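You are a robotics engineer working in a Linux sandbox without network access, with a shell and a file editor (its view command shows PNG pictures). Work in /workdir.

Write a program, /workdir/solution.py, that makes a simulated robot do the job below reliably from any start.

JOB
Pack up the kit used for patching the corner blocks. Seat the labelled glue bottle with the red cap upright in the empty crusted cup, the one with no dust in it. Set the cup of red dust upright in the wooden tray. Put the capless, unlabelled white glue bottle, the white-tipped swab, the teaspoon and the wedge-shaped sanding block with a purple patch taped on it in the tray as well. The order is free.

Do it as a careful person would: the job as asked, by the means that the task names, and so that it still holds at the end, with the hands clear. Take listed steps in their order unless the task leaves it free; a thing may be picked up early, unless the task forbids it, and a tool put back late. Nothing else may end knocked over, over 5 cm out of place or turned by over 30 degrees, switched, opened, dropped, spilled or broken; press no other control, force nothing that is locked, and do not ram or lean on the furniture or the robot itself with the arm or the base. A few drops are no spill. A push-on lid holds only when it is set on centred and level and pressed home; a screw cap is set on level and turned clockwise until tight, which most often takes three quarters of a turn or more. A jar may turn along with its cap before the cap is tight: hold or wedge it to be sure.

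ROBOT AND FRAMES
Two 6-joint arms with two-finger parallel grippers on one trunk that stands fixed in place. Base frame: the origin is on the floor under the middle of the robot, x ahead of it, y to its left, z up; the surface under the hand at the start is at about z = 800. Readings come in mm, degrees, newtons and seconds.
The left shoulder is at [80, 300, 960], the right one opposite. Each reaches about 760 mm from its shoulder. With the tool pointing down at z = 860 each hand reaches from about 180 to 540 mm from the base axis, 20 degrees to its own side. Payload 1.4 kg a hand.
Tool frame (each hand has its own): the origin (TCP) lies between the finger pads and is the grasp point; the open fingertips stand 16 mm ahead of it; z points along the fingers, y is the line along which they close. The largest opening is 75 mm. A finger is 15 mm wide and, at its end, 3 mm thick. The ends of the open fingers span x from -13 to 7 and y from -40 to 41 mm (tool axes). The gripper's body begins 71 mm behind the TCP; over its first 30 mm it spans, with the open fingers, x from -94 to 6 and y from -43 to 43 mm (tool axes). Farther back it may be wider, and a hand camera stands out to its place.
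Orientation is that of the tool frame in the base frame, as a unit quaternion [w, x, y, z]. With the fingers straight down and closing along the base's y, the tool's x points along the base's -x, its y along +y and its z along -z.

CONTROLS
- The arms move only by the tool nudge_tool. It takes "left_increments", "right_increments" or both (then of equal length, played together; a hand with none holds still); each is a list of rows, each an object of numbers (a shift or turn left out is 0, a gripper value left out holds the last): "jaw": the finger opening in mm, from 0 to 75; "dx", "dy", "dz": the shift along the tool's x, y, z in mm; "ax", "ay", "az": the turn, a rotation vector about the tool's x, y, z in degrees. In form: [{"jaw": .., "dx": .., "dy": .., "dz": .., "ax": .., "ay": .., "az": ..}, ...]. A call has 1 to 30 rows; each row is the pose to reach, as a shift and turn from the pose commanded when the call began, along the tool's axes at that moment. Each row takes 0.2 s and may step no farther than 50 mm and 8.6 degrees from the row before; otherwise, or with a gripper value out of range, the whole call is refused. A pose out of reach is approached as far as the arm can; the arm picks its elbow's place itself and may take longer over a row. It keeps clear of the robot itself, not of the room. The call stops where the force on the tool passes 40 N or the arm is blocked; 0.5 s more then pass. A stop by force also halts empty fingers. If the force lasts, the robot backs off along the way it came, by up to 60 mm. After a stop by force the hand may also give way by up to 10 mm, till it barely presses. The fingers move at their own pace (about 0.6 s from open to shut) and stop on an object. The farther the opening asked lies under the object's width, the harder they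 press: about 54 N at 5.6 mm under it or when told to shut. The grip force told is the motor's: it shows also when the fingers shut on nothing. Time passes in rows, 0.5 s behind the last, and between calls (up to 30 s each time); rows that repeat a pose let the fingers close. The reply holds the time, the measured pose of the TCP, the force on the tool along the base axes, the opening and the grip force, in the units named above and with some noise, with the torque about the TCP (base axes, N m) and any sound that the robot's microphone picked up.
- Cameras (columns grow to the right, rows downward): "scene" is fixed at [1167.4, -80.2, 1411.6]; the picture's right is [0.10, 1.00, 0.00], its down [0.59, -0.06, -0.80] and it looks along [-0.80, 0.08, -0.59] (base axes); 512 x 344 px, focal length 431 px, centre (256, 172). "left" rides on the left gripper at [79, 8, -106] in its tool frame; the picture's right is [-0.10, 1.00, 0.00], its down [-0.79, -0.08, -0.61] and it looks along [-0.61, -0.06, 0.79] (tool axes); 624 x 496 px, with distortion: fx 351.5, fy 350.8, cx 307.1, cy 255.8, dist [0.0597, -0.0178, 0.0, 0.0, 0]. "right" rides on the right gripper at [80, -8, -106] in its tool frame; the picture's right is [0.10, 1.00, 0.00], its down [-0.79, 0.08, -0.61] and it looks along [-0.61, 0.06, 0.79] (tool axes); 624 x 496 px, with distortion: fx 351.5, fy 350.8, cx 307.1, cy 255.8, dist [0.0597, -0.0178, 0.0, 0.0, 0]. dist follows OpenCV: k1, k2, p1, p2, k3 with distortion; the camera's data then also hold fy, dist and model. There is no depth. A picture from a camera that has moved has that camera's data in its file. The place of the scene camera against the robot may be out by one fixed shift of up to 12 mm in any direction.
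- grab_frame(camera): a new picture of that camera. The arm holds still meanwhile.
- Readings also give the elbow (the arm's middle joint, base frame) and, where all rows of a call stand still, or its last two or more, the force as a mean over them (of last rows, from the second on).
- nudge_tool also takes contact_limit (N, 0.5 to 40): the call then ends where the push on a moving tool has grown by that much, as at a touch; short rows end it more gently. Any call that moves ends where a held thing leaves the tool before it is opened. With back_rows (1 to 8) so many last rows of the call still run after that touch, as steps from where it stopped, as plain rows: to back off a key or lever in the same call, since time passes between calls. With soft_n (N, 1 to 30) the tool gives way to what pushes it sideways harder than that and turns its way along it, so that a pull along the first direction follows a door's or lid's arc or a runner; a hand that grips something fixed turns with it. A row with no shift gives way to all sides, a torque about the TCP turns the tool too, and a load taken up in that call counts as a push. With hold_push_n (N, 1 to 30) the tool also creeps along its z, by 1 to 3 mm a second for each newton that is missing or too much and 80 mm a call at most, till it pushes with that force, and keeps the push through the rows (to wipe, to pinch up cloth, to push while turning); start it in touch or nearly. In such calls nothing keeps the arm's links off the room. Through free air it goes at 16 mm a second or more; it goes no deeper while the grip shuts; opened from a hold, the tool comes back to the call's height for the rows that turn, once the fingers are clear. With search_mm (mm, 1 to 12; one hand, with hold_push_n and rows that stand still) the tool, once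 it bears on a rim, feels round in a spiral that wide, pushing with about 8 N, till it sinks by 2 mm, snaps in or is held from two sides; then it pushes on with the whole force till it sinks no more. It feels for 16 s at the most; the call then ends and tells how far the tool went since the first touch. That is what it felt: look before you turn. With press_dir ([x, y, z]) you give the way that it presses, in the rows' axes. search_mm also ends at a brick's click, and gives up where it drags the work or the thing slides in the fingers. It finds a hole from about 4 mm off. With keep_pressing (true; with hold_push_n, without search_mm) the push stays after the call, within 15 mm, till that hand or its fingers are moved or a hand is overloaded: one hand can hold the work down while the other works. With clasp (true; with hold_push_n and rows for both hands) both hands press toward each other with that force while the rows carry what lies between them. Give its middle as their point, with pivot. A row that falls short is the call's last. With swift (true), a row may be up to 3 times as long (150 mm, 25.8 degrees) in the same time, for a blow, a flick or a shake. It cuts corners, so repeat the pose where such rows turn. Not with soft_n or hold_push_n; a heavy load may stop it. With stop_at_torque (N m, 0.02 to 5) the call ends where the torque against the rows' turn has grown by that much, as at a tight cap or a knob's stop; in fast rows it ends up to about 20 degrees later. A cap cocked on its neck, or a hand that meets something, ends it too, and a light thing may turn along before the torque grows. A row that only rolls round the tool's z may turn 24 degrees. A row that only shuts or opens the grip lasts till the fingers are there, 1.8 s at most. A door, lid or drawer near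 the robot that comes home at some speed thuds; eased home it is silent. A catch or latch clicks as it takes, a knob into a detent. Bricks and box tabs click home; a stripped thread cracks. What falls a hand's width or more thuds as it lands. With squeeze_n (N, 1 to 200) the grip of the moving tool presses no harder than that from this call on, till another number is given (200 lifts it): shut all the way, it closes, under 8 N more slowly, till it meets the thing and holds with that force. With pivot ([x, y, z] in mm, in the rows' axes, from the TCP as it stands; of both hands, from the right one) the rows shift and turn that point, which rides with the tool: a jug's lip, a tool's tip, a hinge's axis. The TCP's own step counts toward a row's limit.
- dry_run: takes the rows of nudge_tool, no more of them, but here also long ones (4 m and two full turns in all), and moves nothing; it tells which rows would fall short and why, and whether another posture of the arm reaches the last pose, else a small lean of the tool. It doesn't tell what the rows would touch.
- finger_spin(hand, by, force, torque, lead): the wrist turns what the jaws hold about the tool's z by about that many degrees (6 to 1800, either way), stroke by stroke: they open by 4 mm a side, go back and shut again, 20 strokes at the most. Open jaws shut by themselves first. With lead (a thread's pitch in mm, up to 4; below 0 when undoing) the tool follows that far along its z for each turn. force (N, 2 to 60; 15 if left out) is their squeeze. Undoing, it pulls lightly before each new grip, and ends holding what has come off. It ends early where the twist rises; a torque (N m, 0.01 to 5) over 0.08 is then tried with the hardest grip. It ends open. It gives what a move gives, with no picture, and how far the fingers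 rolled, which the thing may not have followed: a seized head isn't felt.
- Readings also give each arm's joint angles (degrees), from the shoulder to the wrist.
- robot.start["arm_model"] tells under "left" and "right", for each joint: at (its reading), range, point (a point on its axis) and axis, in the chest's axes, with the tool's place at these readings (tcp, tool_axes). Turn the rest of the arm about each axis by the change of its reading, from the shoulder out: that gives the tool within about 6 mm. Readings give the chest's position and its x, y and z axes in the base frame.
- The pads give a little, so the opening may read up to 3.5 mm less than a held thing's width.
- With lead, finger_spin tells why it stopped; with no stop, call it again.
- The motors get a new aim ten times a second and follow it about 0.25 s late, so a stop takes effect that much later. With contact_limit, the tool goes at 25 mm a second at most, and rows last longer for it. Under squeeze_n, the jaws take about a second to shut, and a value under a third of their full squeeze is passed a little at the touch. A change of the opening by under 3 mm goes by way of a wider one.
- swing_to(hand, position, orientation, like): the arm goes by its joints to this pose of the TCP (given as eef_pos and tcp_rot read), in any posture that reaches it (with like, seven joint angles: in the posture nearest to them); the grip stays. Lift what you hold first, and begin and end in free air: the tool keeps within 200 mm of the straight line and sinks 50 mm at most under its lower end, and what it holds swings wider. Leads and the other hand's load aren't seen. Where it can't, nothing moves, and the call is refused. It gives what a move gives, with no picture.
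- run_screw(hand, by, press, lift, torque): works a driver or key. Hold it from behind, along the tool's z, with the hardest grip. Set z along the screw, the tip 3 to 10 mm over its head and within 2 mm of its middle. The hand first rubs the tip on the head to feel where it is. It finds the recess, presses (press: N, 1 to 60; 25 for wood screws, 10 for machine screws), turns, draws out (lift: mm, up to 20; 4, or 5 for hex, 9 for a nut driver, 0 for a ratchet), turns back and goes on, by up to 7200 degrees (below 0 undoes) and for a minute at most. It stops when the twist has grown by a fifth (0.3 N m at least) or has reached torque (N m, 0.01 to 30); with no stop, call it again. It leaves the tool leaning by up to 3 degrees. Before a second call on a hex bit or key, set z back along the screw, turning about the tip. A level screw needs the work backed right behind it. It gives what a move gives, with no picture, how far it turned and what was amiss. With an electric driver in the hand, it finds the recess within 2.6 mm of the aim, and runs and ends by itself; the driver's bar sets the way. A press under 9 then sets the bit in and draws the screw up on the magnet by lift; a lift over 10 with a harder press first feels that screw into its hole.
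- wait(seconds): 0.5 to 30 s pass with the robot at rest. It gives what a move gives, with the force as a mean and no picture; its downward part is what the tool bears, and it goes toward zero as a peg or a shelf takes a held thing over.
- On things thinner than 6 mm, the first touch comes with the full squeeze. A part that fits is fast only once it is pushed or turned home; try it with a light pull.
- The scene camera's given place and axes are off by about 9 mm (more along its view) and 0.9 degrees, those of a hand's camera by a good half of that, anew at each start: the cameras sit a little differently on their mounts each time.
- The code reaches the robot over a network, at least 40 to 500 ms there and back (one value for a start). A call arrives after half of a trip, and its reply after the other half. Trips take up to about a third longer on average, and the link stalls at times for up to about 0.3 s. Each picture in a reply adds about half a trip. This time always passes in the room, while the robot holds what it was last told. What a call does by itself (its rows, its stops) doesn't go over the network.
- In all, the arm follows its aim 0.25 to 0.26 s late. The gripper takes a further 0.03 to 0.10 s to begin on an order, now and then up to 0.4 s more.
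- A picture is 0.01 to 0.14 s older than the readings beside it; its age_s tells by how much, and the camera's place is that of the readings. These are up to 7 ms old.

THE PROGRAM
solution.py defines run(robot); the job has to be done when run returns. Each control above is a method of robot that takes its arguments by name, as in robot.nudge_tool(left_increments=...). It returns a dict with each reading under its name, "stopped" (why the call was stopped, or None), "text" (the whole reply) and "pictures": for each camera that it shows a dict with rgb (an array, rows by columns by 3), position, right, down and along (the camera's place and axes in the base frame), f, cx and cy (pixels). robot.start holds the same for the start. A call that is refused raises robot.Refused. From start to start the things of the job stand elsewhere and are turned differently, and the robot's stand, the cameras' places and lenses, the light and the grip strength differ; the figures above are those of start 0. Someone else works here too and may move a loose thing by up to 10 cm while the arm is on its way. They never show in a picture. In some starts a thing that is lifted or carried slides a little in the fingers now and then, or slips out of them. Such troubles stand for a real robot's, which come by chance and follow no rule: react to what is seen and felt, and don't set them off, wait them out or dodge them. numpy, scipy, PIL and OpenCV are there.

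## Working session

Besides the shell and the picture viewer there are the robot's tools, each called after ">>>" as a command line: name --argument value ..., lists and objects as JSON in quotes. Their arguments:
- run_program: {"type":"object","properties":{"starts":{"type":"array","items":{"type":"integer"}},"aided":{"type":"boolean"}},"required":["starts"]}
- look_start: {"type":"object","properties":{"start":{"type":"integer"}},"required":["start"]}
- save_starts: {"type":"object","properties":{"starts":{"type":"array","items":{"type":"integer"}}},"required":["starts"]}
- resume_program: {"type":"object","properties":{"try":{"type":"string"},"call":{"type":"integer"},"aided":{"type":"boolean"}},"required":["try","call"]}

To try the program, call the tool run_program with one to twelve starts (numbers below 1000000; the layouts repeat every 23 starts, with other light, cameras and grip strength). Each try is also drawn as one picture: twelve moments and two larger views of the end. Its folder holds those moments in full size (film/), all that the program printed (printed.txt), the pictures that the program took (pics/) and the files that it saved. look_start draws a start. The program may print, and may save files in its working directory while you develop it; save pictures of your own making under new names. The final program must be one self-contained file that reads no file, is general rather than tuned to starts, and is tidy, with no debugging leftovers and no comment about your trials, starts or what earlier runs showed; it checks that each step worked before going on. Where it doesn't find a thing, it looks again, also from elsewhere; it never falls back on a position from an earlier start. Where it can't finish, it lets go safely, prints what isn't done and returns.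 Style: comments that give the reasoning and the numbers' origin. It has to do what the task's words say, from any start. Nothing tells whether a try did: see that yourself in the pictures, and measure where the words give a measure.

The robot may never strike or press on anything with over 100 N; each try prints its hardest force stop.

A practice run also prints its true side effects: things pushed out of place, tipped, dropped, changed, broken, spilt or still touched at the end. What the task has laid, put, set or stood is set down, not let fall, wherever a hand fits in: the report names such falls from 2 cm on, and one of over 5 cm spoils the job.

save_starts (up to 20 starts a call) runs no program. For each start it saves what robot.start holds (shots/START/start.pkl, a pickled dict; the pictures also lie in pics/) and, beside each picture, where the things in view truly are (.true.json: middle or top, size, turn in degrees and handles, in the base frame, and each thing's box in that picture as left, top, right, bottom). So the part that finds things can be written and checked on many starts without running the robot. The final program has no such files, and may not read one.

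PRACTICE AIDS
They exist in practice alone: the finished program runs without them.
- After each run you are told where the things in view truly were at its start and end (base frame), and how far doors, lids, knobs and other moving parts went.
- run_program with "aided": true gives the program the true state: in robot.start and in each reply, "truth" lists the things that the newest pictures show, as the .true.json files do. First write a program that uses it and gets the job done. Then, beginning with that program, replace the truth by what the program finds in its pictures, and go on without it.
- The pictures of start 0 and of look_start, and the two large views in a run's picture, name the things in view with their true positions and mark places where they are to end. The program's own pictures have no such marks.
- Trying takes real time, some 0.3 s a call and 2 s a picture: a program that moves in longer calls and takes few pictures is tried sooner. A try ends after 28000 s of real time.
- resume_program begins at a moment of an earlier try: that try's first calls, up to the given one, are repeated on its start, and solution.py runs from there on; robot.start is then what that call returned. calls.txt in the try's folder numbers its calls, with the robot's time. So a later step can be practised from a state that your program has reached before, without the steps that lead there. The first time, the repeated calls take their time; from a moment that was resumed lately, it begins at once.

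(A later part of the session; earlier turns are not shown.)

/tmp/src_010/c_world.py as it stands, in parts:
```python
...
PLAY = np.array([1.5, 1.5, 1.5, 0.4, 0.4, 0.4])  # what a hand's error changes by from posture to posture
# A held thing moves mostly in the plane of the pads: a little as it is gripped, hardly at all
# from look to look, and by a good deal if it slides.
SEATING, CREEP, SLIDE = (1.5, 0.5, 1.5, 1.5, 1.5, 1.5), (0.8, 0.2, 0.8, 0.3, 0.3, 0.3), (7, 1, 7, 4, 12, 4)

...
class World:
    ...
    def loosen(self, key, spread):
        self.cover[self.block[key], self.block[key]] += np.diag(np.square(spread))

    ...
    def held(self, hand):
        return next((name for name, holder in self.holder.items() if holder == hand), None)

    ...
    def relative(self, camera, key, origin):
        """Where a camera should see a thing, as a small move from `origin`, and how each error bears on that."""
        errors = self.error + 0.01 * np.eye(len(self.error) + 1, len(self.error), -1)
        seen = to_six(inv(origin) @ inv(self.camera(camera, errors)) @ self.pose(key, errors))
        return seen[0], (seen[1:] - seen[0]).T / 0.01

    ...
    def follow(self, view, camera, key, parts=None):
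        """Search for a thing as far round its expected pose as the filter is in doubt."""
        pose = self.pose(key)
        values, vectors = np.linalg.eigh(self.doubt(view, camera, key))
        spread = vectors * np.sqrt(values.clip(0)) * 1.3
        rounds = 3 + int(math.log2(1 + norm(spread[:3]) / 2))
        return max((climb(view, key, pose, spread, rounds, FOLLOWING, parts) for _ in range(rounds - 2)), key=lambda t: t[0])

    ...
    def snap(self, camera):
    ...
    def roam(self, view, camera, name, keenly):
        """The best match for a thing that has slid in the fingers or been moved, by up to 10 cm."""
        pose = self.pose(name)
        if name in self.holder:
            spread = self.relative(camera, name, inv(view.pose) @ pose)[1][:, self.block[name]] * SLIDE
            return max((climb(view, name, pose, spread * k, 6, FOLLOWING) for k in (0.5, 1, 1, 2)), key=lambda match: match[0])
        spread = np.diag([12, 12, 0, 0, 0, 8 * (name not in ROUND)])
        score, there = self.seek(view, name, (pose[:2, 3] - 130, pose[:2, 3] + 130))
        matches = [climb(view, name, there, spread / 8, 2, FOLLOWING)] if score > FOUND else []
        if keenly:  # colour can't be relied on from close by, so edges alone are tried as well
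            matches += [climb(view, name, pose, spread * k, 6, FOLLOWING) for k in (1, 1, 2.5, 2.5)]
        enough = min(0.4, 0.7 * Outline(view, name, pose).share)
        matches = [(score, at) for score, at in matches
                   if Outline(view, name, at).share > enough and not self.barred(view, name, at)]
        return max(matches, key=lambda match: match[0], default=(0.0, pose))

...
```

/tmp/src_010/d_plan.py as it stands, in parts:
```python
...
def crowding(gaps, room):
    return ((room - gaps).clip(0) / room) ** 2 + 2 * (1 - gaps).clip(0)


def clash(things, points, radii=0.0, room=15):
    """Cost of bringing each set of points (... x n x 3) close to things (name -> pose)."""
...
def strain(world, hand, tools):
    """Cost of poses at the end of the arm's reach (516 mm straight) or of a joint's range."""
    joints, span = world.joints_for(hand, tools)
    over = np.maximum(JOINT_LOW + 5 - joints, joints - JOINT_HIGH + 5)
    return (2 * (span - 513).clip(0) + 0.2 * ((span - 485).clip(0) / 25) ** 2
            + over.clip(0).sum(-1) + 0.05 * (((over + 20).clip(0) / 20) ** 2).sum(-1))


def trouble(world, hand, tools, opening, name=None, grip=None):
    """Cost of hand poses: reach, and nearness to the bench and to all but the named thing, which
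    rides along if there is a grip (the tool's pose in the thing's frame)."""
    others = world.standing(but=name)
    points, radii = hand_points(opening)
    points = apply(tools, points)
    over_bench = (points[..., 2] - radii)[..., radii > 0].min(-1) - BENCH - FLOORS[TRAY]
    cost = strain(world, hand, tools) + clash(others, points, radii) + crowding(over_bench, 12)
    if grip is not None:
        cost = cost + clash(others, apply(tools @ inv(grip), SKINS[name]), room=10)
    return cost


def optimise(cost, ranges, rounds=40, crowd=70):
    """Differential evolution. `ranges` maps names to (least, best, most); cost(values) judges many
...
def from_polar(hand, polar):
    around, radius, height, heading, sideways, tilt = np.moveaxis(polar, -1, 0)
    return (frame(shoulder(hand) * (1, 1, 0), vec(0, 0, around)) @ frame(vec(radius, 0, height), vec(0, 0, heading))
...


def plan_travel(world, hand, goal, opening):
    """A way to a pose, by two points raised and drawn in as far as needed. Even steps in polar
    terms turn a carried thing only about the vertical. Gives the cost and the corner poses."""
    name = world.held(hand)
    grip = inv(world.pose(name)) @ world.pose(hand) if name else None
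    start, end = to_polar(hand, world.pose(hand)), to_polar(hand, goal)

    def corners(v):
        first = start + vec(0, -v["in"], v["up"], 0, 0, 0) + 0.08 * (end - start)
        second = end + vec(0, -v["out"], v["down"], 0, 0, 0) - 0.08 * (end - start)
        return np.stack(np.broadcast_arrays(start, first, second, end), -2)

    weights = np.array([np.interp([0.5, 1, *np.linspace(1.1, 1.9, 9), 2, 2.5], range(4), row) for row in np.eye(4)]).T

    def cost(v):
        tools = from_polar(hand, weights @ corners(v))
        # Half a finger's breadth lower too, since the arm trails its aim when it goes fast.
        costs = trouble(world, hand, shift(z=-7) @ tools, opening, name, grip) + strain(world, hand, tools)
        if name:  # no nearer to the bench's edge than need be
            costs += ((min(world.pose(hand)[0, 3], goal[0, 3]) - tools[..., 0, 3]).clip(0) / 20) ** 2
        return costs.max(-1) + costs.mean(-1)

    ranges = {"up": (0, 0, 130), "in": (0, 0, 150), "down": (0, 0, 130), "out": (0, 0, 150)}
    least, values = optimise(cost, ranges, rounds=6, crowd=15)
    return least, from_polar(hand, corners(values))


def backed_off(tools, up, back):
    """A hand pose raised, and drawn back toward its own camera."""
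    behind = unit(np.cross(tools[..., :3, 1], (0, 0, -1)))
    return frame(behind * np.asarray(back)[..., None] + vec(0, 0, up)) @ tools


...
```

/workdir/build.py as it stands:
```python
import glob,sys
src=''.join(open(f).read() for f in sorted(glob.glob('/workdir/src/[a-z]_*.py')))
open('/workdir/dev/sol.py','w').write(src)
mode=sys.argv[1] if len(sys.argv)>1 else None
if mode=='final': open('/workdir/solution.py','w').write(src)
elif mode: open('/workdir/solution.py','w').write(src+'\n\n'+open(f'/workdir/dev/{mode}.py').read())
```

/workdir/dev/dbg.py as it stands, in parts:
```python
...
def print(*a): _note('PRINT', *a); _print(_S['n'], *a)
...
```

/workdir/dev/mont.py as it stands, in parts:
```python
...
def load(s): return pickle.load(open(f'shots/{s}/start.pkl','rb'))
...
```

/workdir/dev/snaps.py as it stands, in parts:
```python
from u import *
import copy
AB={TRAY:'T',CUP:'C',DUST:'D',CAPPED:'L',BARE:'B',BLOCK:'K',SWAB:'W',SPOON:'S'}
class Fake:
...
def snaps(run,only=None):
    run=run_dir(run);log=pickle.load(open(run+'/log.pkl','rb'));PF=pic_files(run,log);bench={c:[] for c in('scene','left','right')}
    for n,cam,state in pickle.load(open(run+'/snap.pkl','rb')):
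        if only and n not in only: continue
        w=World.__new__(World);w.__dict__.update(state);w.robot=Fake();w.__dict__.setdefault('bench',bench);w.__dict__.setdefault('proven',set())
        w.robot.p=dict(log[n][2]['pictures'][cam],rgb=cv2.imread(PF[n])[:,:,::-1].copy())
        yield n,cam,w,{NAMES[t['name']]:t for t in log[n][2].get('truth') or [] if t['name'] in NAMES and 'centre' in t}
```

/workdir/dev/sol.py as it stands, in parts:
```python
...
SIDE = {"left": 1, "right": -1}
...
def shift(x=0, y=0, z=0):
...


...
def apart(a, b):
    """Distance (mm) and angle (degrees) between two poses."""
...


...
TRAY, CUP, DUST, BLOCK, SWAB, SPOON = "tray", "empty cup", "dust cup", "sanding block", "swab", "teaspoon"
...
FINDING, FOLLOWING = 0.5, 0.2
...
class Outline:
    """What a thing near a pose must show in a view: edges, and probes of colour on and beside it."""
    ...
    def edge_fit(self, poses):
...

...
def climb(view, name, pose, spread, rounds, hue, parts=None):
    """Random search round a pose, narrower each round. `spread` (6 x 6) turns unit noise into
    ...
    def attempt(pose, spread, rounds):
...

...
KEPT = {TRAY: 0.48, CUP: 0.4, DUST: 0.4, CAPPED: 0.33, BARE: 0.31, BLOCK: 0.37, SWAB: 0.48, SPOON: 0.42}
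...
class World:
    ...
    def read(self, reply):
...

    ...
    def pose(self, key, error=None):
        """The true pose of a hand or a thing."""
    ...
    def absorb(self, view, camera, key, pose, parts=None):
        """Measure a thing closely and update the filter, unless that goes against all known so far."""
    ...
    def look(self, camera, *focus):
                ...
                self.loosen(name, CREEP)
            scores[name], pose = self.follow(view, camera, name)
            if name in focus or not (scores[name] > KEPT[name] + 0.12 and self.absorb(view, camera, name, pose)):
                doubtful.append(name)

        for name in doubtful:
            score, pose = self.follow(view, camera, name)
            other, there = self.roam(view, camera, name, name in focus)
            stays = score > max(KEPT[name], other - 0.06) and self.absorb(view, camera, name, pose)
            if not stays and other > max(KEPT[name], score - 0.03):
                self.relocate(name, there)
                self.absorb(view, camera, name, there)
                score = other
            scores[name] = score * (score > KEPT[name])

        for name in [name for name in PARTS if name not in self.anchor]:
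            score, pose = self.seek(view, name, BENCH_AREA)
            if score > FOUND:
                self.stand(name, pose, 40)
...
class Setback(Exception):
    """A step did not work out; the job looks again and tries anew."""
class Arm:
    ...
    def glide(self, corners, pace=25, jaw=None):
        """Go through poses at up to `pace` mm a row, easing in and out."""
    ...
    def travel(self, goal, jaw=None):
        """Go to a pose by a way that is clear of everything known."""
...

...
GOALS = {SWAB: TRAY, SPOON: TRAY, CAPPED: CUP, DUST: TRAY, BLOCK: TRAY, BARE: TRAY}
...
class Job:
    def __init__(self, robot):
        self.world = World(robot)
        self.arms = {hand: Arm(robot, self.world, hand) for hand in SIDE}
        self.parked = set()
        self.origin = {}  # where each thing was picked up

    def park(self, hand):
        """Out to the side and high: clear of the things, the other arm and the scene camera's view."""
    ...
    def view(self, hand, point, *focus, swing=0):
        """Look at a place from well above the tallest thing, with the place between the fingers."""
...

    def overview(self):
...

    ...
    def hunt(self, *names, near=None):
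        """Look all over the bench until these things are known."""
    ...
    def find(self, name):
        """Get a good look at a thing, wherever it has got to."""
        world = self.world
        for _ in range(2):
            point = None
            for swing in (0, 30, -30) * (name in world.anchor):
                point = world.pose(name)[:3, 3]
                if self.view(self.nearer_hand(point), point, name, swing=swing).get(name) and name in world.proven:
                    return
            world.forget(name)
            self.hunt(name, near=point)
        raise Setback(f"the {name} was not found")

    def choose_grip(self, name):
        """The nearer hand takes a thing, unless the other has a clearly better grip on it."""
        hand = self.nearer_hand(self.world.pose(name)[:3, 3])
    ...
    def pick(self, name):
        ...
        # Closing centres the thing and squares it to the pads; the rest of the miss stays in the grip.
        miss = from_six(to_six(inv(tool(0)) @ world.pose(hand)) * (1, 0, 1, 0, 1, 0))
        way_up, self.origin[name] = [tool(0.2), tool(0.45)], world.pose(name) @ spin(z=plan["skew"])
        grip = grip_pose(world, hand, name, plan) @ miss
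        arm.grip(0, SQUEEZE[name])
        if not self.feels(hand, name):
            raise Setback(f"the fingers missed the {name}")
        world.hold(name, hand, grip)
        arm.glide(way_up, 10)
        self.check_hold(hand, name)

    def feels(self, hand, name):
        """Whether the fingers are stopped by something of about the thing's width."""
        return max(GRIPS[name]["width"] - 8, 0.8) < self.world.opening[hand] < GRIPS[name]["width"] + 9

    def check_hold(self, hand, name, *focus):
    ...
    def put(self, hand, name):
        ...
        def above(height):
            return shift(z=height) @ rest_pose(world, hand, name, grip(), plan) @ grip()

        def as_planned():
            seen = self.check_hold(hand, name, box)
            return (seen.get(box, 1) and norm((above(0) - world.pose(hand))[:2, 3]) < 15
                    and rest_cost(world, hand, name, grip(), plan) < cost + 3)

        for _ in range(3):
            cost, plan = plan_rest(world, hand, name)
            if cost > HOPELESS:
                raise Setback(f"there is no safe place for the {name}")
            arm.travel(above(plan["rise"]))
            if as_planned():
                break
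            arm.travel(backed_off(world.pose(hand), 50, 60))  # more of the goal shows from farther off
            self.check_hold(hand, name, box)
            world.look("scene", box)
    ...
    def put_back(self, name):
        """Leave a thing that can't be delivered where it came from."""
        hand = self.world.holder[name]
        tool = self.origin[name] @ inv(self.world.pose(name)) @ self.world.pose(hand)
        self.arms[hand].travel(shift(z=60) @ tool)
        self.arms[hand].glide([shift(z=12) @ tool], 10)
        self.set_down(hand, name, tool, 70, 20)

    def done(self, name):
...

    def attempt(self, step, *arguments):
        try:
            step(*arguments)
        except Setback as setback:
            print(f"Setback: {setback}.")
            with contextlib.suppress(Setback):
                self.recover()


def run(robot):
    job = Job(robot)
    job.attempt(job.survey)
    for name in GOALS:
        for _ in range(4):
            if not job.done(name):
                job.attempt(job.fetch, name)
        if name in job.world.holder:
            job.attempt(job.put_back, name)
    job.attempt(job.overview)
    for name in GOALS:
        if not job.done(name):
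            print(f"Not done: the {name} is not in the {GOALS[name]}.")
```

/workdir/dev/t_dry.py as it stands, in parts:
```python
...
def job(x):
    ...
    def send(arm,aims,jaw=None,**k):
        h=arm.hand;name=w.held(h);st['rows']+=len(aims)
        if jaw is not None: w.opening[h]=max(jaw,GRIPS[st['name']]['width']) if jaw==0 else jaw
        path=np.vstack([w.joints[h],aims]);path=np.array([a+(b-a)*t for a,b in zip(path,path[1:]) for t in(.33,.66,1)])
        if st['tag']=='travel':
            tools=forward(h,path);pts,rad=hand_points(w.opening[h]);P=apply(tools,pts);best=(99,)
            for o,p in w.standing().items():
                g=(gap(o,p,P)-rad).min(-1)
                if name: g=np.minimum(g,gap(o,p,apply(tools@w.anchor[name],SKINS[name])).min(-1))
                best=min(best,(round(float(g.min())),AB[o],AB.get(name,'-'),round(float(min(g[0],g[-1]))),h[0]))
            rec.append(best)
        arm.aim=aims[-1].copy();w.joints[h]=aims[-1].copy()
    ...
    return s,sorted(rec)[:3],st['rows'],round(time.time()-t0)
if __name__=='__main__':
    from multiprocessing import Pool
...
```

```bash
cd /workdir && python3 - <<'E'
import re
p='src/d_plan.py';s=open(p).read()
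s=s.replace('''def trouble(world, hand, tools, opening, name=None, grip=None):
    """Cost of hand poses: reach, and nearness to the bench and to all but the named thing, which
    rides along if there is a grip (the tool's pose in the thing's frame)."""''','''def trouble(world, hand, tools, opening, name=None, grip=None, room=15):
    """Cost of hand poses: reach, and nearness to the bench and to all but the named thing, which
    rides along if there is a grip (the tool's pose in the thing's frame)."""''')
s=s.replace('''clash(others, points, radii) + crowding(over_bench, 12)''','''clash(others, points, radii, room) + crowding(over_bench, 12)''')
s=s.replace('''SKINS[name]), room=10)
    return cost


def optimise''','''SKINS[name]), room=room - 5)
    return cost


def optimise''')
a=s.index("    weights = np.array([np.interp([0.5, 1");b=s.index("def backed_off")
s=s[:a]+'''    # The way is tested every 15 mm or 8 degrees, so that no bottle neck slips between two tests.
    distance, angle = apart(world.pose(hand), goal)
    tests = np.r_[np.arange(1, 6) / 6, np.linspace(1, 2, 4 + int(max(distance / 15, angle / 8))), 2 + np.arange(1, 6) / 6]
    weights = np.array([np.interp(tests, range(4), row) for row in np.eye(4)]).T

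    def cost(v):
        tools = from_polar(hand, weights @ corners(v))
        # Tested a little low and with wide berths: a fast arm trails its aim, and a load may slide down.
        costs = trouble(world, hand, shift(z=-7) @ tools, opening, name, grip, room=40) + strain(world, hand, tools)
        if name:  # no nearer to the bench's edge than need be
            costs += ((min(world.pose(hand)[0, 3], goal[0, 3]) - tools[..., 0, 3]).clip(0) / 30) ** 2
        return costs.max(-1) + costs.sum(-1) / 3

    ranges = {"up": (0, 0, 140), "in": (0, 0, 150), "down": (0, 0, 140), "out": (0, 0, 150)}
    least, values = optimise(cost, ranges, rounds=8, crowd=15)
    return least, from_polar(hand, corners(values))


'''+s[b:]
open(p,'w').write(s)
E
sed -i 's/if st\[.tag.\]==.travel.:/if st["tag"]=="travel":/; s/best=min(best,(round(float(g.min())),AB\[o\],AB.get(name,.-.),round(float(min(g\[0\],g\[-1\]))),h\[0\]))/best=min(best,(round(float(g.min())),AB[o],AB.get(name,"-"),round(float(min(g[0],g[-1]))),h[0])) if g.min()<min(g[0],g[-1])-2 else best/' dev/t_dry.py
sed -i 's/            rec.append(best)/            rec.append(best);st["top"]=max(st.get("top",0),tools[:,2,3].max() if name else 0);st["span"]=max(st.get("span",0),inverse(h,tools)[1].max())/; s/return s,sorted(rec)\[:3\],st\[.rows.\]/return s,sorted(rec)[:3],round(st["top"]),round(st["span"]),st["rows"]/' dev/t_dry.py
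python3 build.py && python3 dev/t_dry.py
```

```text
0 [(38, 'B', '-', 59, 'l'), (41, 'B', '-', 64, 'l'), (44, 'B', 'D', 73, 'l')] 999 501 683 15
1 [(23, 'L', 'S', 31, 'r'), (45, 'L', '-', 47, 'r'), (60, 'L', '-', 94, 'r')] 985 506 719 11
2 [(13, 'C', 'L', 18, 'r'), (43, 'L', 'S', 74, 'r'), (63, 'C', 'W', 114, 'r')] 1002 498 684 14
3 [(15, 'C', 'L', 18, 'r'), (39, 'L', 'S', 131, 'r'), (58, 'B', '-', 102, 'l')] 1005 495 669 13
4 [(16, 'C', 'L', 19, 'r'), (35, 'L', 'S', 55, 'r'), (38, 'B', '-', 45, 'l')] 998 501 695 10
5 [(38, 'L', 'S', 59, 'r'), (55, 'B', '-', 77, 'l'), (68, 'C', 'D', 74, 'l')] 994 495 684 13
6 [(16, 'C', 'L', 18, 'r'), (21, 'B', 'K', 44, 'l'), (39, 'B', '-', 67, 'l')] 991 493 695 11
7 [(15, 'C', 'L', 17, 'r'), (41, 'L', 'W', 45, 'r'), (65, 'T', '-', 74, 'l')] 998 493 704 13
8 [(14, 'C', 'L', 18, 'r'), (34, 'L', 'S', 143, 'r'), (42, 'B', 'K', 52, 'l')] 1006 498 676 11
9 [(40, 'L', 'W', 61, 'r'), (41, 'B', 'D', 44, 'l'), (78, 'B', '-', 107, 'l')] 1000 495 698 9
10 [(16, 'C', 'L', 19, 'r'), (54, 'B', '-', 103, 'l'), (63, 'C', 'D', 66, 'l')] 997 494 688 14
11 [(16, 'C', 'L', 18, 'r'), (46, 'C', 'D', 64, 'l'), (49, 'B', 'K', 52, 'l')] 997 495 671 11
12 [(15, 'C', 'L', 18, 'r'), (25, 'L', 'W', 48, 'r'), (30, 'L', 'S', 118, 'r')] 1007 493 711 10
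13 [(14, 'C', 'L', 19, 'r'), (62, 'B', '-', 84, 'l'), (75, 'T', '-', 77, 'l')] 996 494 687 12
14 [(15, 'C', 'L', 17, 'r'), (30, 'L', 'W', 36, 'r'), (50, 'B', '-', 55, 'l')] 999 496 650 10
15 [(15, 'C', 'L', 17, 'r'), (30, 'L', 'S', 78, 'r'), (36, 'B', 'K', 42, 'l')] 1005 497 716 11
16 [(14, 'C', 'L', 18, 'r'), (40, 'B', '-', 50, 'l'), (42, 'B', 'K', 54, 'l')] 1004 493 670 12
17 [(16, 'C', 'L', 19, 'r'), (57, 'C', 'S', 128, 'r'), (63, 'B', '-', 68, 'l')] 997 490 680 10
18 [(15, 'C', 'L', 17, 'r'), (36, 'L', 'S', 114, 'r'), (41, 'B', '-', 48, 'l')] 1006 500 683 13
19 [(45, 'B', '-', 91, 'l'), (50, 'B', 'D', 72, 'l'), (61, 'B', '-', 81, 'l')] 989 498 706 10
20 [(15, 'C', 'L', 17, 'r'), (38, 'L', 'S', 45, 'r'), (45, 'B', '-', 70, 'l')] 992 493 707 12
21 [(32, 'L', 'S', 35, 'r'), (38, 'B', 'K', 43, 'l'), (46, 'B', 'D', 52, 'l')] 993 495 690 10
22 [(31, 'L', 'S', 86, 'r'), (31, 'L', 'W', 37, 'r'), (39, 'T', 'L', 50, 'r')] 997 496 680 11
```

```bash
cd /workdir && python3 - <<'E'
p='src/c_world.py';s=open(p).read()
s=s.replace('''# A held thing moves mostly in the plane of the pads: a little as it is gripped, hardly at all
# from look to look, and by a good deal if it slides.
SEATING, CREEP, SLIDE = (1.5, 0.5, 1.5, 1.5, 1.5, 1.5), (0.8, 0.2, 0.8, 0.3, 0.3, 0.3), (7, 1, 7, 4, 12, 4)''','''# A held thing moves mostly in the plane of the pads: a little as it is gripped, and hardly at
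# all from look to look, unless it slides.
SEATING, CREEP = (1.5, 0.5, 1.5, 1.5, 1.5, 1.5), (0.8, 0.2, 0.8, 0.3, 0.3, 0.3)''')
s=s.replace('''        if name in self.holder:
            spread = self.relative(camera, name, inv(view.pose) @ pose)[1][:, self.block[name]] * SLIDE
            return max((climb(view, name, pose, spread * k, 6, FOLLOWING) for k in (0.5, 1, 1, 2)), key=lambda match: match[0])
''','''        if name in self.holder:  # each is held over its balance, so it slides straight down
            spread = self.relative(camera, name, inv(view.pose) @ pose)[1][:, self.block[name]] * SEATING
            return max((climb(view, name, shift(z=-drop) @ pose, spread, 3, FOLLOWING) for drop in range(6, 31, 4)),
                       key=lambda match: match[0])
''')
open(p,'w').write(s)
E
python3 build.py; cat > dev/t_held.py <<'E'
from snaps import *
def job(run):
    out=[];log=pickle.load(open(run+'/log.pkl','rb'))
    ns=[n for n,cam,st in pickle.load(open(run+'/snap.pkl','rb')) if cam in st['holder'].values()]
    for n,cam,w,tr in snaps(run,ns):
        name=w.held(cam);v=w.snap(cam);w.loosen(name,CREEP);p0=w.pose(name)
        s,p=w.follow(v,cam,name);o,q=w.roam(v,cam,name,True)
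        e=lambda P:(lambda O:O.edge_fit(P) if O.usable else 0)(Outline(v,name,P))
        out.append((AB[name],round(o-s,2),run[5:],n,'s %.2f o %.2f e %.2f %.2f dz %.0f %.0f ang %.0f sh %.2f %.2f'%(s,o,e(p),e(q),(p-p0)[2,3],(q-p0)[2,3],apart(p0,q)[1],Outline(v,name,p).share,Outline(v,name,q).share)))
    return out
if __name__=='__main__':
    from multiprocessing import Pool
    R=sum(Pool(2).map(job,[r for a in sys.argv[1:] for r in sorted(glob.glob(f'runs/{a}*'))]),[])
    for k in 'WSLDKB':
        r=sorted([x for x in R if x[0]==k],key=lambda x:-x[1]);print(k,len(r),'median gain',np.median([x[1] for x in r]))
        for x in r[:6]: print('   ',*x[1:])
E
python3 dev/t_held.py 010
```

```text
W 24 median gain 0.0
    0.05 010_start0 21 s 0.62 o 0.67 e 0.74 0.71 dz -3 -8 ang 3 sh 0.23 0.15
    0.03 010_start29 17 s 0.87 o 0.90 e 0.89 0.89 dz -3 -5 ang 3 sh 0.39 0.39
    0.02 010_start27 17 s 0.87 o 0.88 e 0.88 0.88 dz -3 -12 ang 5 sh 0.41 0.42
    0.01 010_start2 17 s 0.87 o 0.88 e 0.89 0.89 dz -5 -5 ang 2 sh 0.41 0.42
    0.01 010_start27 21 s 0.70 o 0.71 e 0.83 0.80 dz -5 -13 ang 6 sh 0.39 0.38
    0.01 010_start30 22 s 0.67 o 0.68 e 0.81 0.78 dz -3 -6 ang 3 sh 0.41 0.40
S 26 median gain -0.01
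    0.1 010_start31 43 s 0.65 o 0.76 e 0.84 0.93 dz -3 -18 ang 4 sh 0.45 0.19
    0.07 010_start24 44 s 0.79 o 0.86 e 0.85 0.86 dz -4 -14 ang 2 sh 0.49 0.44
    0.04 010_start0 47 s 0.65 o 0.69 e 0.81 0.78 dz -2 -16 ang 4 sh 0.50 0.41
    0.01 010_start0 45 s 0.67 o 0.68 e 0.85 0.84 dz -2 -15 ang 5 sh 0.50 0.63
    0.01 010_start24 39 s 0.76 o 0.77 e 0.79 0.82 dz -8 -13 ang 1 sh 0.48 0.48
    0.01 010_start24 42 s 0.80 o 0.81 e 0.84 0.84 dz -4 -11 ang 3 sh 0.48 0.46
L 21 median gain -0.01
    0.25 010_start2 62 s 0.31 o 0.57 e 0.45 0.72 dz -1 -12 ang 2 sh 0.66 0.66
    0.03 010_start0 64 s 0.47 o 0.50 e 0.59 0.62 dz -3 -3 ang 2 sh 0.61 0.60
    0.02 010_start26 65 s 0.47 o 0.49 e 0.59 0.64 dz -1 -1 ang 3 sh 0.39 0.36
    -0.0 010_start0 66 s 0.42 o 0.42 e 0.64 0.61 dz -1 -1 ang 2 sh 0.65 0.65
    0.0 010_start2 60 s 0.50 o 0.50 e 0.63 0.60 dz -3 -3 ang 3 sh 0.61 0.62
    0.0 010_start29 59 s 0.53 o 0.54 e 0.65 0.64 dz -3 -3 ang 2 sh 0.72 0.74
D 24 median gain -0.08499999999999999
    -0.02 010_start0 89 s 0.55 o 0.53 e 0.71 0.68 dz -2 -2 ang 4 sh 0.87 0.88
    -0.02 010_start27 86 s 0.60 o 0.59 e 0.78 0.77 dz 0 0 ang 0 sh 0.91 0.91
    -0.02 010_start31 88 s 0.58 o 0.56 e 0.70 0.66 dz -2 -2 ang 1 sh 0.78 0.77
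    -0.03 010_start24 230 s 0.58 o 0.55 e 0.75 0.71 dz 0 0 ang 2 sh 0.79 0.78
    -0.04 010_start0 91 s 0.63 o 0.59 e 0.85 0.82 dz -0 -1 ang 3 sh 0.80 0.82
    -0.04 010_start30 83 s 0.58 o 0.54 e 0.69 0.65 dz -2 -3 ang 2 sh 0.79 0.78
K 25 median gain -0.09
    0.28 010_start29 103 s 0.24 o 0.53 e 0.38 0.63 dz 0 -27 ang 1 sh 0.81 0.93
    0.01 010_start27 107 s 0.54 o 0.54 e 0.87 0.87 dz 1 -1 ang 6 sh 0.40 0.40
    0.01 010_start30 106 s 0.64 o 0.65 e 0.86 0.87 dz 0 0 ang 3 sh 0.74 0.74
    -0.01 010_start0 112 s 0.50 o 0.49 e 0.86 0.84 dz -1 -1 ang 3 sh 0.43 0.42
    -0.02 010_start24 256 s 0.33 o 0.31 e 0.62 0.60 dz -0 -4 ang 2 sh 0.25 0.26
    -0.02 010_start27 105 s 0.66 o 0.63 e 0.90 0.87 dz 1 -0 ang 2 sh 0.70 0.70
B 28 median gain -0.02
    0.06 010_start2 132 s 0.45 o 0.51 e 0.55 0.64 dz 1 -15 ang 5 sh 0.49 0.78
    0.02 010_start30 129 s 0.34 o 0.35 e 0.72 0.73 dz -0 0 ang 4 sh 0.52 0.49
    0.01 010_start24 276 s 0.49 o 0.50 e 0.69 0.70 dz -2 -1 ang 3 sh 0.57 0.57
    -0.0 010_start29 149 s 0.43 o 0.43 e 0.64 0.63 dz 1 0 ang 2 sh 0.33 0.32
    0.0 010_start30 127 s 0.39 o 0.39 e 0.73 0.72 dz -0 -0 ang 2 sh 0.68 0.70
    -0.01 010_start0 129 s 0.47 o 0.46 e 0.67 0.63 dz -1 -2 ang 2 sh 0.64 0.66
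```

```bash
cd /workdir && python3 - <<'E'
p='src/c_world.py';s=open(p).read()
s=s.replace('''            stays = score > max(KEPT[name], other - 0.06) and self.absorb(view, camera, name, pose)
            if not stays and other > max(KEPT[name], score - 0.03):
''','''            # The fingers' own edges flatter false matches in the hand, so a slide has to be plain.
            lead = other - score - 0.1 * (name in self.holder)
            stays = score > KEPT[name] and lead < 0.06 and self.absorb(view, camera, name, pose)
            if not stays and other > KEPT[name] and lead > -0.03:
''')
open(p,'w').write(s)

p='src/e_job.py';s=open(p).read()
s=s.replace('''        arm.glide(way_up, 10)
        self.check_hold(hand, name)
''','''        arm.glide(way_up, 10)
        self.check_hold(hand, name)
        if (world.pose(hand) @ inv(grip) - world.pose(name))[2, 3] > 14:  # about the length of the pads
            self.put_back(name)
            raise Setback(f"the {name} slid down in the fingers")
''')
s=s.replace('''        self.arms[hand].travel(shift(z=60) @ tool)
        self.arms[hand].glide([shift(z=12) @ tool], 10)
        self.set_down''','''        if apart(tool, self.world.pose(hand))[0] > 45:
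            self.arms[hand].travel(shift(z=60) @ tool)
            self.arms[hand].glide([shift(z=12) @ tool], 10)
        self.set_down''')
a=s.index("    def attempt(self");
s=s[:a]+'''    def deliver(self, name):
        for _ in range(4):
            if not self.done(name) and name not in self.lost:
                self.attempt(self.fetch, name)
        if name in self.world.holder:
            self.attempt(self.put_back, name)

    def inspect(self):
        """Look over the packed kit from two sides, and search for whatever shows from neither."""
        looks = [self.view(hand, self.world.pose(TRAY)[:3, 3]) for hand in SIDE if TRAY in self.world.anchor]
        looks.append(self.overview())
        for name in GOALS:
            if self.done(name) and not any(scores.get(name) for scores in looks):
                self.attempt(self.find, name)

'''+s[a:]
a=s.index("def run(robot)")
s=s[:a]+'''def run(robot):
    job = Job(robot)
    job.attempt(job.survey)
    for _ in range(2):  # the second round takes up whatever the inspection finds amiss
        if not all(map(job.done, GOALS)):
            job.lost.clear()
            for name in GOALS:
                job.deliver(name)
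            job.attempt(job.inspect)
    for hand in SIDE:
        job.attempt(job.park, hand)
    for name in GOALS:
        if not job.done(name):
            print(f"Not done: the {name} was not seen in the {GOALS[name]}.")
'''
s=s.replace('''        self.origin = {}  # where each thing was picked up
''','''        self.origin = {}  # where each thing was picked up
        self.lost = set()  # things that a whole hunt did not turn up
''')
s=s.replace('''            self.hunt(name, near=point)
        raise Setback''','''            self.hunt(name, near=point)
            if name not in world.anchor:
                self.lost.add(name)
                break
        raise Setback''')
s=s.replace("for _ in range(2):\n            point = None","for _ in range(3):\n            point = None")
open(p,'w').write(s)
E
python3 build.py dbg; python3 - <<'E'
import sys;sys.path.insert(0,'/workdir/dev')
import sol
print('ok')
E
sed -n '/def find/,/was not found/p' src/e_job.py
```

```text
ok
    def find(self, name):
        """Get a good look at a thing, wherever it has got to."""
        world = self.world
        for _ in range(3):
            point = None
            for swing in (0, 30, -30) * (name in world.anchor):
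                point = world.pose(name)[:3, 3]
                if self.view(self.nearer_hand(point), point, name, swing=swing).get(name) and name in world.proven:
                    return
            world.forget(name)
            self.hunt(name, near=point)
            if name not in world.anchor:
                self.lost.add(name)
                break
        raise Setback(f"the {name} was not found")
```

>>> run_program --starts '[24,33,34,36,38,39,42,43]' --aided true

```text
start 24: the program ran to its end; ended at 435 s after 144 calls; force stops 0; side effects: none; picture: runs/011_start24/film.png
truly, at the start (base frame, mm): labelled thin-glue bottle middle [533.0, -230.0, 852.0], turned 160.0 degrees; taped sanding block middle [631.0, 136.0, 818.0], turned -57.0 degrees; wooden tray top [470.0, -30.0, 808.0], turned -92.0 degrees; red dust cup middle [657.0, -6.0, 832.0], turned 15.0 degrees; bare thin-glue bottle middle [384.0, 174.0, 852.0], turned -40.0 degrees; teaspoon middle [557.0, -358.0, 807.0], turned -93.0 degrees; glue swab middle [416.0, -194.0, 803.0], turned 156.0 degrees; nozzle cap middle [533.0, -230.0, 895.0], turned 160.0 degrees; wooden tray middle [470.0, -30.0, 825.0], turned -90.0 degrees; bottle cup middle [640.0, -130.0, 831.0], turned -90.0 degrees; corner block middle [788.0, 206.0, 819.0], turned -142.0 degrees; corner block middle [785.0, 87.0, 822.0], turned 75.0 degrees; sander lever middle [827.0, -176.0, 909.0], turned to -0.0 degrees (shut 0.0, open 9.0)
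truly, at the end (base frame, mm): labelled thin-glue bottle middle [635.0, -131.0, 856.0], turned 168.0 degrees; bottle cup top [640.0, -132.0, 803.0], turned -90.0 degrees; taped sanding block middle [491.0, 4.0, 826.0], turned -75.0 degrees; wooden tray top [470.0, -30.0, 808.0], turned -92.0 degrees; red dust cup middle [505.0, -80.0, 840.0], turned -18.0 degrees; bare thin-glue bottle middle [517.0, 33.0, 860.0], turned -26.0 degrees; teaspoon middle [448.0, -17.0, 815.0], turned 97.0 degrees; glue swab middle [422.0, -29.0, 812.0], turned -84.0 degrees
truly, parts that move: sander lever turns from 0 (shut) to 9 (open) degrees: -0 at the start, -0 to -0 on the way, -0 at the end; sander pad turns from 0 (shut) to 360 (open) degrees: 0 at the start, 0 to 0 on the way, 0 at the end

start 33: the program ran to its end; ended at 483 s after 162 calls; force stops 0; side effects: none; picture: runs/011_start33/film.png
truly, at the start (base frame, mm): labelled thin-glue bottle middle [539.0, -261.0, 852.0], turned -109.0 degrees; taped sanding block middle [489.0, 276.0, 818.0], turned -133.0 degrees; wooden tray top [420.0, 20.0, 808.0], turned -92.0 degrees; red dust cup middle [576.0, 53.0, 832.0], turned 13.0 degrees; bare thin-glue bottle middle [486.0, 181.0, 852.0], turned -30.0 degrees; teaspoon middle [381.0, -353.0, 807.0], turned 37.0 degrees; glue swab middle [369.0, -148.0, 803.0], turned 26.0 degrees; nozzle cap middle [539.0, -261.0, 895.0], turned -109.0 degrees; wooden tray middle [420.0, 20.0, 825.0], turned -90.0 degrees; bottle cup middle [590.0, -80.0, 831.0], turned -90.0 degrees; corner block middle [738.0, 256.0, 819.0], turned -142.0 degrees; corner block middle [762.0, 289.0, 819.0], turned 171.0 degrees; corner block middle [735.0,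 137.0, 822.0], turned 75.0 degrees; sander hose middle [698.0, -581.0, 821.0]; sander lever middle [777.0, -126.0, 909.0], turned to -0.0 degrees (shut 0.0, open 9.0); air sander middle [759.0, -140.0, 861.0], turned -142.0 degrees
truly, at the end (base frame, mm): labelled thin-glue bottle middle [590.0, -80.0, 856.0], turned -88.0 degrees; taped sanding block middle [442.0, 60.0, 826.0], turned 104.0 degrees; wooden tray top [420.0, 20.0, 808.0], turned -92.0 degrees; red dust cup middle [451.0, -32.0, 840.0], turned -17.0 degrees; bare thin-glue bottle middle [472.0, 81.0, 860.0], turned 4.0 degrees; teaspoon middle [399.0, 32.0, 815.0], turned 96.0 degrees; glue swab middle [372.0, 20.0, 812.0], turned 96.0 degrees
truly, parts that move: sander lever turns from 0 (shut) to 9 (open) degrees: -0 at the start, -0 to -0 on the way, -0 at the end; sander pad turns from 0 (shut) to 360 (open) degrees: 0 at the start, 0 to 0 on the way, 0 at the end
49 Setback: there is no safe grip on the labelled bottle.
51 Setback: there is no safe grip on the labelled bottle.
53 Setback: there is no safe grip on the labelled bottle.
55 Setback: there is no safe grip on the labelled bottle.

start 34: the program ran to its end; ended at 390 s after 141 calls; force stops 0; side effects: none; picture: runs/011_start34/film.png
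truly, at the start (base frame, mm): labelled thin-glue bottle middle [570.0, -232.0, 852.0], turned 156.0 degrees; bottle cup top [640.0, -82.0, 803.0], turned -90.0 degrees; taped sanding block middle [608.0, 277.0, 818.0], turned -131.0 degrees; wooden tray top [470.0, 20.0, 808.0], turned -92.0 degrees; red dust cup middle [670.0, 51.0, 832.0], turned 139.0 degrees; bare thin-glue bottle middle [469.0, 255.0, 852.0], turned -29.0 degrees; teaspoon middle [443.0, -159.0, 807.0], turned -135.0 degrees; glue swab middle [423.0, -272.0, 803.0], turned -178.0 degrees; nozzle cap middle [570.0, -232.0, 895.0], turned 156.0 degrees; wooden tray middle [470.0, 20.0, 825.0], turned -90.0 degrees; bottle cup middle [640.0, -80.0, 831.0], turned -90.0 degrees; corner block middle [785.0, 137.0, 822.0], turned 75.0 degrees
truly, at the end (base frame, mm): labelled thin-glue bottle middle [640.0, -80.0, 856.0], turned 167.0 degrees; bottle cup top [640.0, -82.0, 803.0], turned -90.0 degrees; taped sanding block middle [488.0, 57.0, 826.0], turned 111.0 degrees; wooden tray top [470.0, 20.0, 808.0], turned -92.0 degrees; red dust cup middle [505.0, -31.0, 840.0], turned 162.0 degrees; bare thin-glue bottle middle [515.0, 80.0, 860.0], turned -4.0 degrees; teaspoon middle [450.0, 33.0, 815.0], turned -85.0 degrees; glue swab middle [423.0, 19.0, 812.0], turned -84.0 degrees
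truly, parts that move: sander lever turns from 0 (shut) to 9 (open) degrees: -0 at the start, -0 to -0 on the way, -0 at the end; sander pad turns from 0 (shut) to 360 (open) degrees: 0 at the start, 0 to 0 on the way, 0 at the end

start 36: the program ran to its end; ended at 432 s after 150 calls; force stops 0; side effects: none; picture: runs/011_start36/film.png
truly, at the start (base frame, mm): labelled thin-glue bottle middle [689.0, -155.0, 852.0], turned 163.0 degrees; bottle cup top [690.0, -82.0, 803.0], turned -90.0 degrees; taped sanding block middle [555.0, 195.0, 818.0], turned 50.0 degrees; wooden tray top [520.0, 20.0, 808.0], turned -92.0 degrees; red dust cup middle [680.0, 97.0, 832.0], turned 78.0 degrees; bare thin-glue bottle middle [530.0, 286.0, 852.0], turned -98.0 degrees; teaspoon middle [492.0, -340.0, 807.0], turned 38.0 degrees; glue swab middle [487.0, -191.0, 804.0], turned -177.0 degrees; wooden tray middle [520.0, 20.0, 825.0], turned -90.0 degrees; nozzle cap middle [689.0, -155.0, 895.0], turned 163.0 degrees; bottle cup middle [690.0, -80.0, 831.0], turned -90.0 degrees
truly, at the end (base frame, mm): labelled thin-glue bottle middle [685.0, -82.0, 856.0], turned 168.0 degrees; bottle cup top [690.0, -82.0, 803.0], turned -90.0 degrees; taped sanding block middle [544.0, 59.0, 826.0], turned -73.0 degrees; wooden tray top [520.0, 20.0, 808.0], turned -92.0 degrees; red dust cup middle [554.0, -31.0, 840.0], turned 89.0 degrees; bare thin-glue bottle middle [572.0, 84.0, 860.0], turned -106.0 degrees; teaspoon middle [501.0, 30.0, 815.0], turned 94.0 degrees; glue swab middle [473.0, 18.0, 812.0], turned -84.0 degrees
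truly, parts that move: sander lever turns from 0 (shut) to 9 (open) degrees: -0 at the start, -0 to -0 on the way, -0 at the end; sander pad turns from 0 (shut) to 360 (open) degrees: 0 at the start, 0 to 0 on the way, 0 at the end
33 Setback: the teaspoon is not where it was seen.

start 38: the program ran to its end; ended at 424 s after 141 calls; force stops 0; side effects: none; picture: runs/011_start38/film.png
truly, at the start (base frame, mm): labelled thin-glue bottle middle [589.0, -171.0, 852.0], turned 26.0 degrees; bottle cup top [690.0, -132.0, 803.0], turned -90.0 degrees; taped sanding block middle [520.0, 259.0, 818.0], turned -53.0 degrees; wooden tray top [520.0, -30.0, 808.0], turned -92.0 degrees; red dust cup middle [751.0, 85.0, 832.0], turned -71.0 degrees; bare thin-glue bottle middle [449.0, 107.0, 852.0], turned 98.0 degrees; teaspoon middle [557.0, -378.0, 807.0], turned 115.0 degrees; glue swab middle [472.0, -285.0, 803.0], turned 3.0 degrees; nozzle cap middle [589.0, -171.0, 895.0], turned 26.0 degrees; wooden tray middle [520.0, -30.0, 825.0], turned -90.0 degrees; bottle cup middle [690.0, -130.0, 831.0], turned -90.0 degrees
truly, at the end (base frame, mm): labelled thin-glue bottle middle [686.0, -132.0, 856.0], turned 29.0 degrees; bottle cup top [690.0, -132.0, 803.0], turned -90.0 degrees; taped sanding block middle [537.0, 7.0, 826.0], turned -71.0 degrees; wooden tray top [521.0, -30.0, 808.0], turned -92.0 degrees; red dust cup middle [553.0, -81.0, 840.0], turned -73.0 degrees; bare thin-glue bottle middle [571.0, 26.0, 860.0], turned -169.0 degrees; teaspoon middle [497.0, -17.0, 815.0], turned -86.0 degrees; glue swab middle [473.0, -32.0, 812.0], turned 97.0 degrees
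truly, parts that move: sander lever turns from 0 (shut) to 9 (open) degrees: -0 at the start, -0 to -0 on the way, -0 at the end; sander pad turns from 0 (shut) to 360 (open) degrees: 0 at the start, 0 to 0 on the way, 0 at the end

start 39: the program ran to its end; ended at 395 s after 149 calls; force stops 0; side effects: none; picture: runs/011_start39/film.png
truly, at the start (base frame, mm): labelled thin-glue bottle middle [547.0, -355.0, 852.0], turned -27.0 degrees; bottle cup top [640.0, -132.0, 803.0], turned -90.0 degrees; taped sanding block middle [612.0, 227.0, 818.0], turned 142.0 degrees; wooden tray top [470.0, -30.0, 808.0], turned -92.0 degrees; red dust cup middle [654.0, 5.0, 832.0], turned 47.0 degrees; bare thin-glue bottle middle [479.0, 213.0, 852.0], turned 26.0 degrees; teaspoon middle [427.0, -173.0, 807.0], turned -177.0 degrees; glue swab middle [466.0, -220.0, 804.0], turned 0.0 degrees; nozzle cap middle [547.0, -355.0, 895.0], turned -27.0 degrees; wooden tray middle [470.0, -30.0, 825.0], turned -90.0 degrees; corner block middle [788.0, 206.0, 819.0], turned -142.0 degrees; corner block middle [812.0, 239.0, 819.0], turned 171.0 degrees; corner block middle [785.0, 87.0, 822.0], turned 75.0 degrees
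truly, at the end (base frame, mm): labelled thin-glue bottle middle [634.0, -131.0, 856.0], turned -6.0 degrees; bottle cup top [640.0, -132.0, 803.0], turned -90.0 degrees; taped sanding block middle [484.0, 11.0, 826.0], turned 108.0 degrees; wooden tray top [470.0, -30.0, 808.0], turned -92.0 degrees; red dust cup middle [504.0, -76.0, 840.0], turned -1.0 degrees; bare thin-glue bottle middle [515.0, 28.0, 860.0], turned 28.0 degrees; teaspoon middle [442.0, -20.0, 815.0], turned -85.0 degrees; glue swab middle [418.0, -31.0, 812.0], turned 96.0 degrees
truly, parts that move: sander lever turns from 0 (shut) to 9 (open) degrees: -0 at the start, -0 to -0 on the way, -0 at the end; sander pad turns from 0 (shut) to 360 (open) degrees: 0 at the start, 0 to 0 on the way, 0 at the end
33 Setback: the teaspoon is not where it was seen.

start 42: the program ran to its end; ended at 408 s after 142 calls; force stops 0; side effects: none; picture: runs/011_start42/film.png
truly, at the start (base frame, mm): labelled thin-glue bottle middle [687.0, -226.0, 852.0], turned 173.0 degrees; bottle cup top [690.0, -132.0, 803.0], turned -90.0 degrees; taped sanding block middle [530.0, 236.0, 818.0], turned 179.0 degrees; wooden tray top [520.0, -30.0, 808.0], turned -92.0 degrees; red dust cup middle [672.0, 158.0, 832.0], turned 118.0 degrees; bare thin-glue bottle middle [503.0, 112.0, 852.0], turned 102.0 degrees; teaspoon middle [527.0, -388.0, 807.0], turned 36.0 degrees; glue swab middle [478.0, -196.0, 804.0], turned -14.0 degrees; nozzle cap middle [687.0, -226.0, 895.0], turned 173.0 degrees; wooden tray middle [520.0, -30.0, 825.0], turned -90.0 degrees; bottle cup middle [690.0, -130.0, 831.0], turned -90.0 degrees
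truly, at the end (base frame, mm): labelled thin-glue bottle middle [688.0, -131.0, 856.0], turned -178.0 degrees; bottle cup top [690.0, -132.0, 803.0], turned -90.0 degrees; taped sanding block middle [533.0, 14.0, 826.0], turned 96.0 degrees; wooden tray top [520.0, -30.0, 808.0], turned -92.0 degrees; red dust cup middle [560.0, -81.0, 840.0], turned 110.0 degrees; bare thin-glue bottle middle [568.0, 26.0, 860.0], turned -165.0 degrees; teaspoon middle [496.0, -22.0, 815.0], turned 96.0 degrees; glue swab middle [472.0, -32.0, 812.0], turned 97.0 degrees
truly, parts that move: sander lever turns from 0 (shut) to 9 (open) degrees: -0 at the start, -0 to -0 on the way, -0 at the end; sander pad turns from 0 (shut) to 360 (open) degrees: 0 at the start, 0 to 0 on the way, 0 at the end

start 43: the program ran to its end; ended at 391 s after 143 calls; force stops 0; side effects: none; picture: runs/011_start43/film.png
truly, at the start (base frame, mm): labelled thin-glue bottle middle [487.0, -173.0, 852.0], turned 130.0 degrees; bottle cup top [640.0, -32.0, 803.0], turned -90.0 degrees; taped sanding block middle [486.0, 325.0, 818.0], turned -91.0 degrees; wooden tray top [470.0, 70.0, 808.0], turned -92.0 degrees; red dust cup middle [665.0, 189.0, 832.0], turned -136.0 degrees; bare thin-glue bottle middle [378.0, 221.0, 852.0], turned -34.0 degrees; teaspoon middle [484.0, -249.0, 807.0], turned -174.0 degrees; glue swab middle [483.0, -104.0, 804.0], turned -167.0 degrees; nozzle cap middle [487.0, -173.0, 895.0], turned 130.0 degrees; wooden tray middle [470.0, 70.0, 825.0], turned -90.0 degrees; bottle cup middle [640.0, -30.0, 831.0], turned -90.0 degrees; corner block middle [788.0, 306.0, 819.0], turned -142.0 degrees; corner block middle [785.0,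 187.0, 822.0], turned 75.0 degrees; corner block middle [812.0, 339.0, 819.0], turned 171.0 degrees; sander hose middle [748.0, -531.0, 821.0]; corner block middle [817.0, 227.0, 826.0], turned 127.0 degrees
truly, at the end (base frame, mm): labelled thin-glue bottle middle [635.0, -32.0, 856.0], turned 128.0 degrees; bottle cup top [640.0, -32.0, 803.0], turned -90.0 degrees; taped sanding block middle [489.0, 108.0, 826.0], turned -75.0 degrees; wooden tray top [471.0, 70.0, 808.0], turned -92.0 degrees; red dust cup middle [506.0, 17.0, 840.0], turned -122.0 degrees; bare thin-glue bottle middle [519.0, 129.0, 860.0], turned 4.0 degrees; teaspoon middle [450.0, 81.0, 815.0], turned -87.0 degrees; glue swab middle [422.0, 65.0, 812.0], turned -84.0 degrees
truly, parts that move: sander lever turns from 0 (shut) to 9 (open) degrees: -0 at the start, -0 to -0 on the way, -0 at the end; sander pad turns from 0 (shut) to 360 (open) degrees: 0 at the start, 0 to 0 on the way, 0 at the end
```

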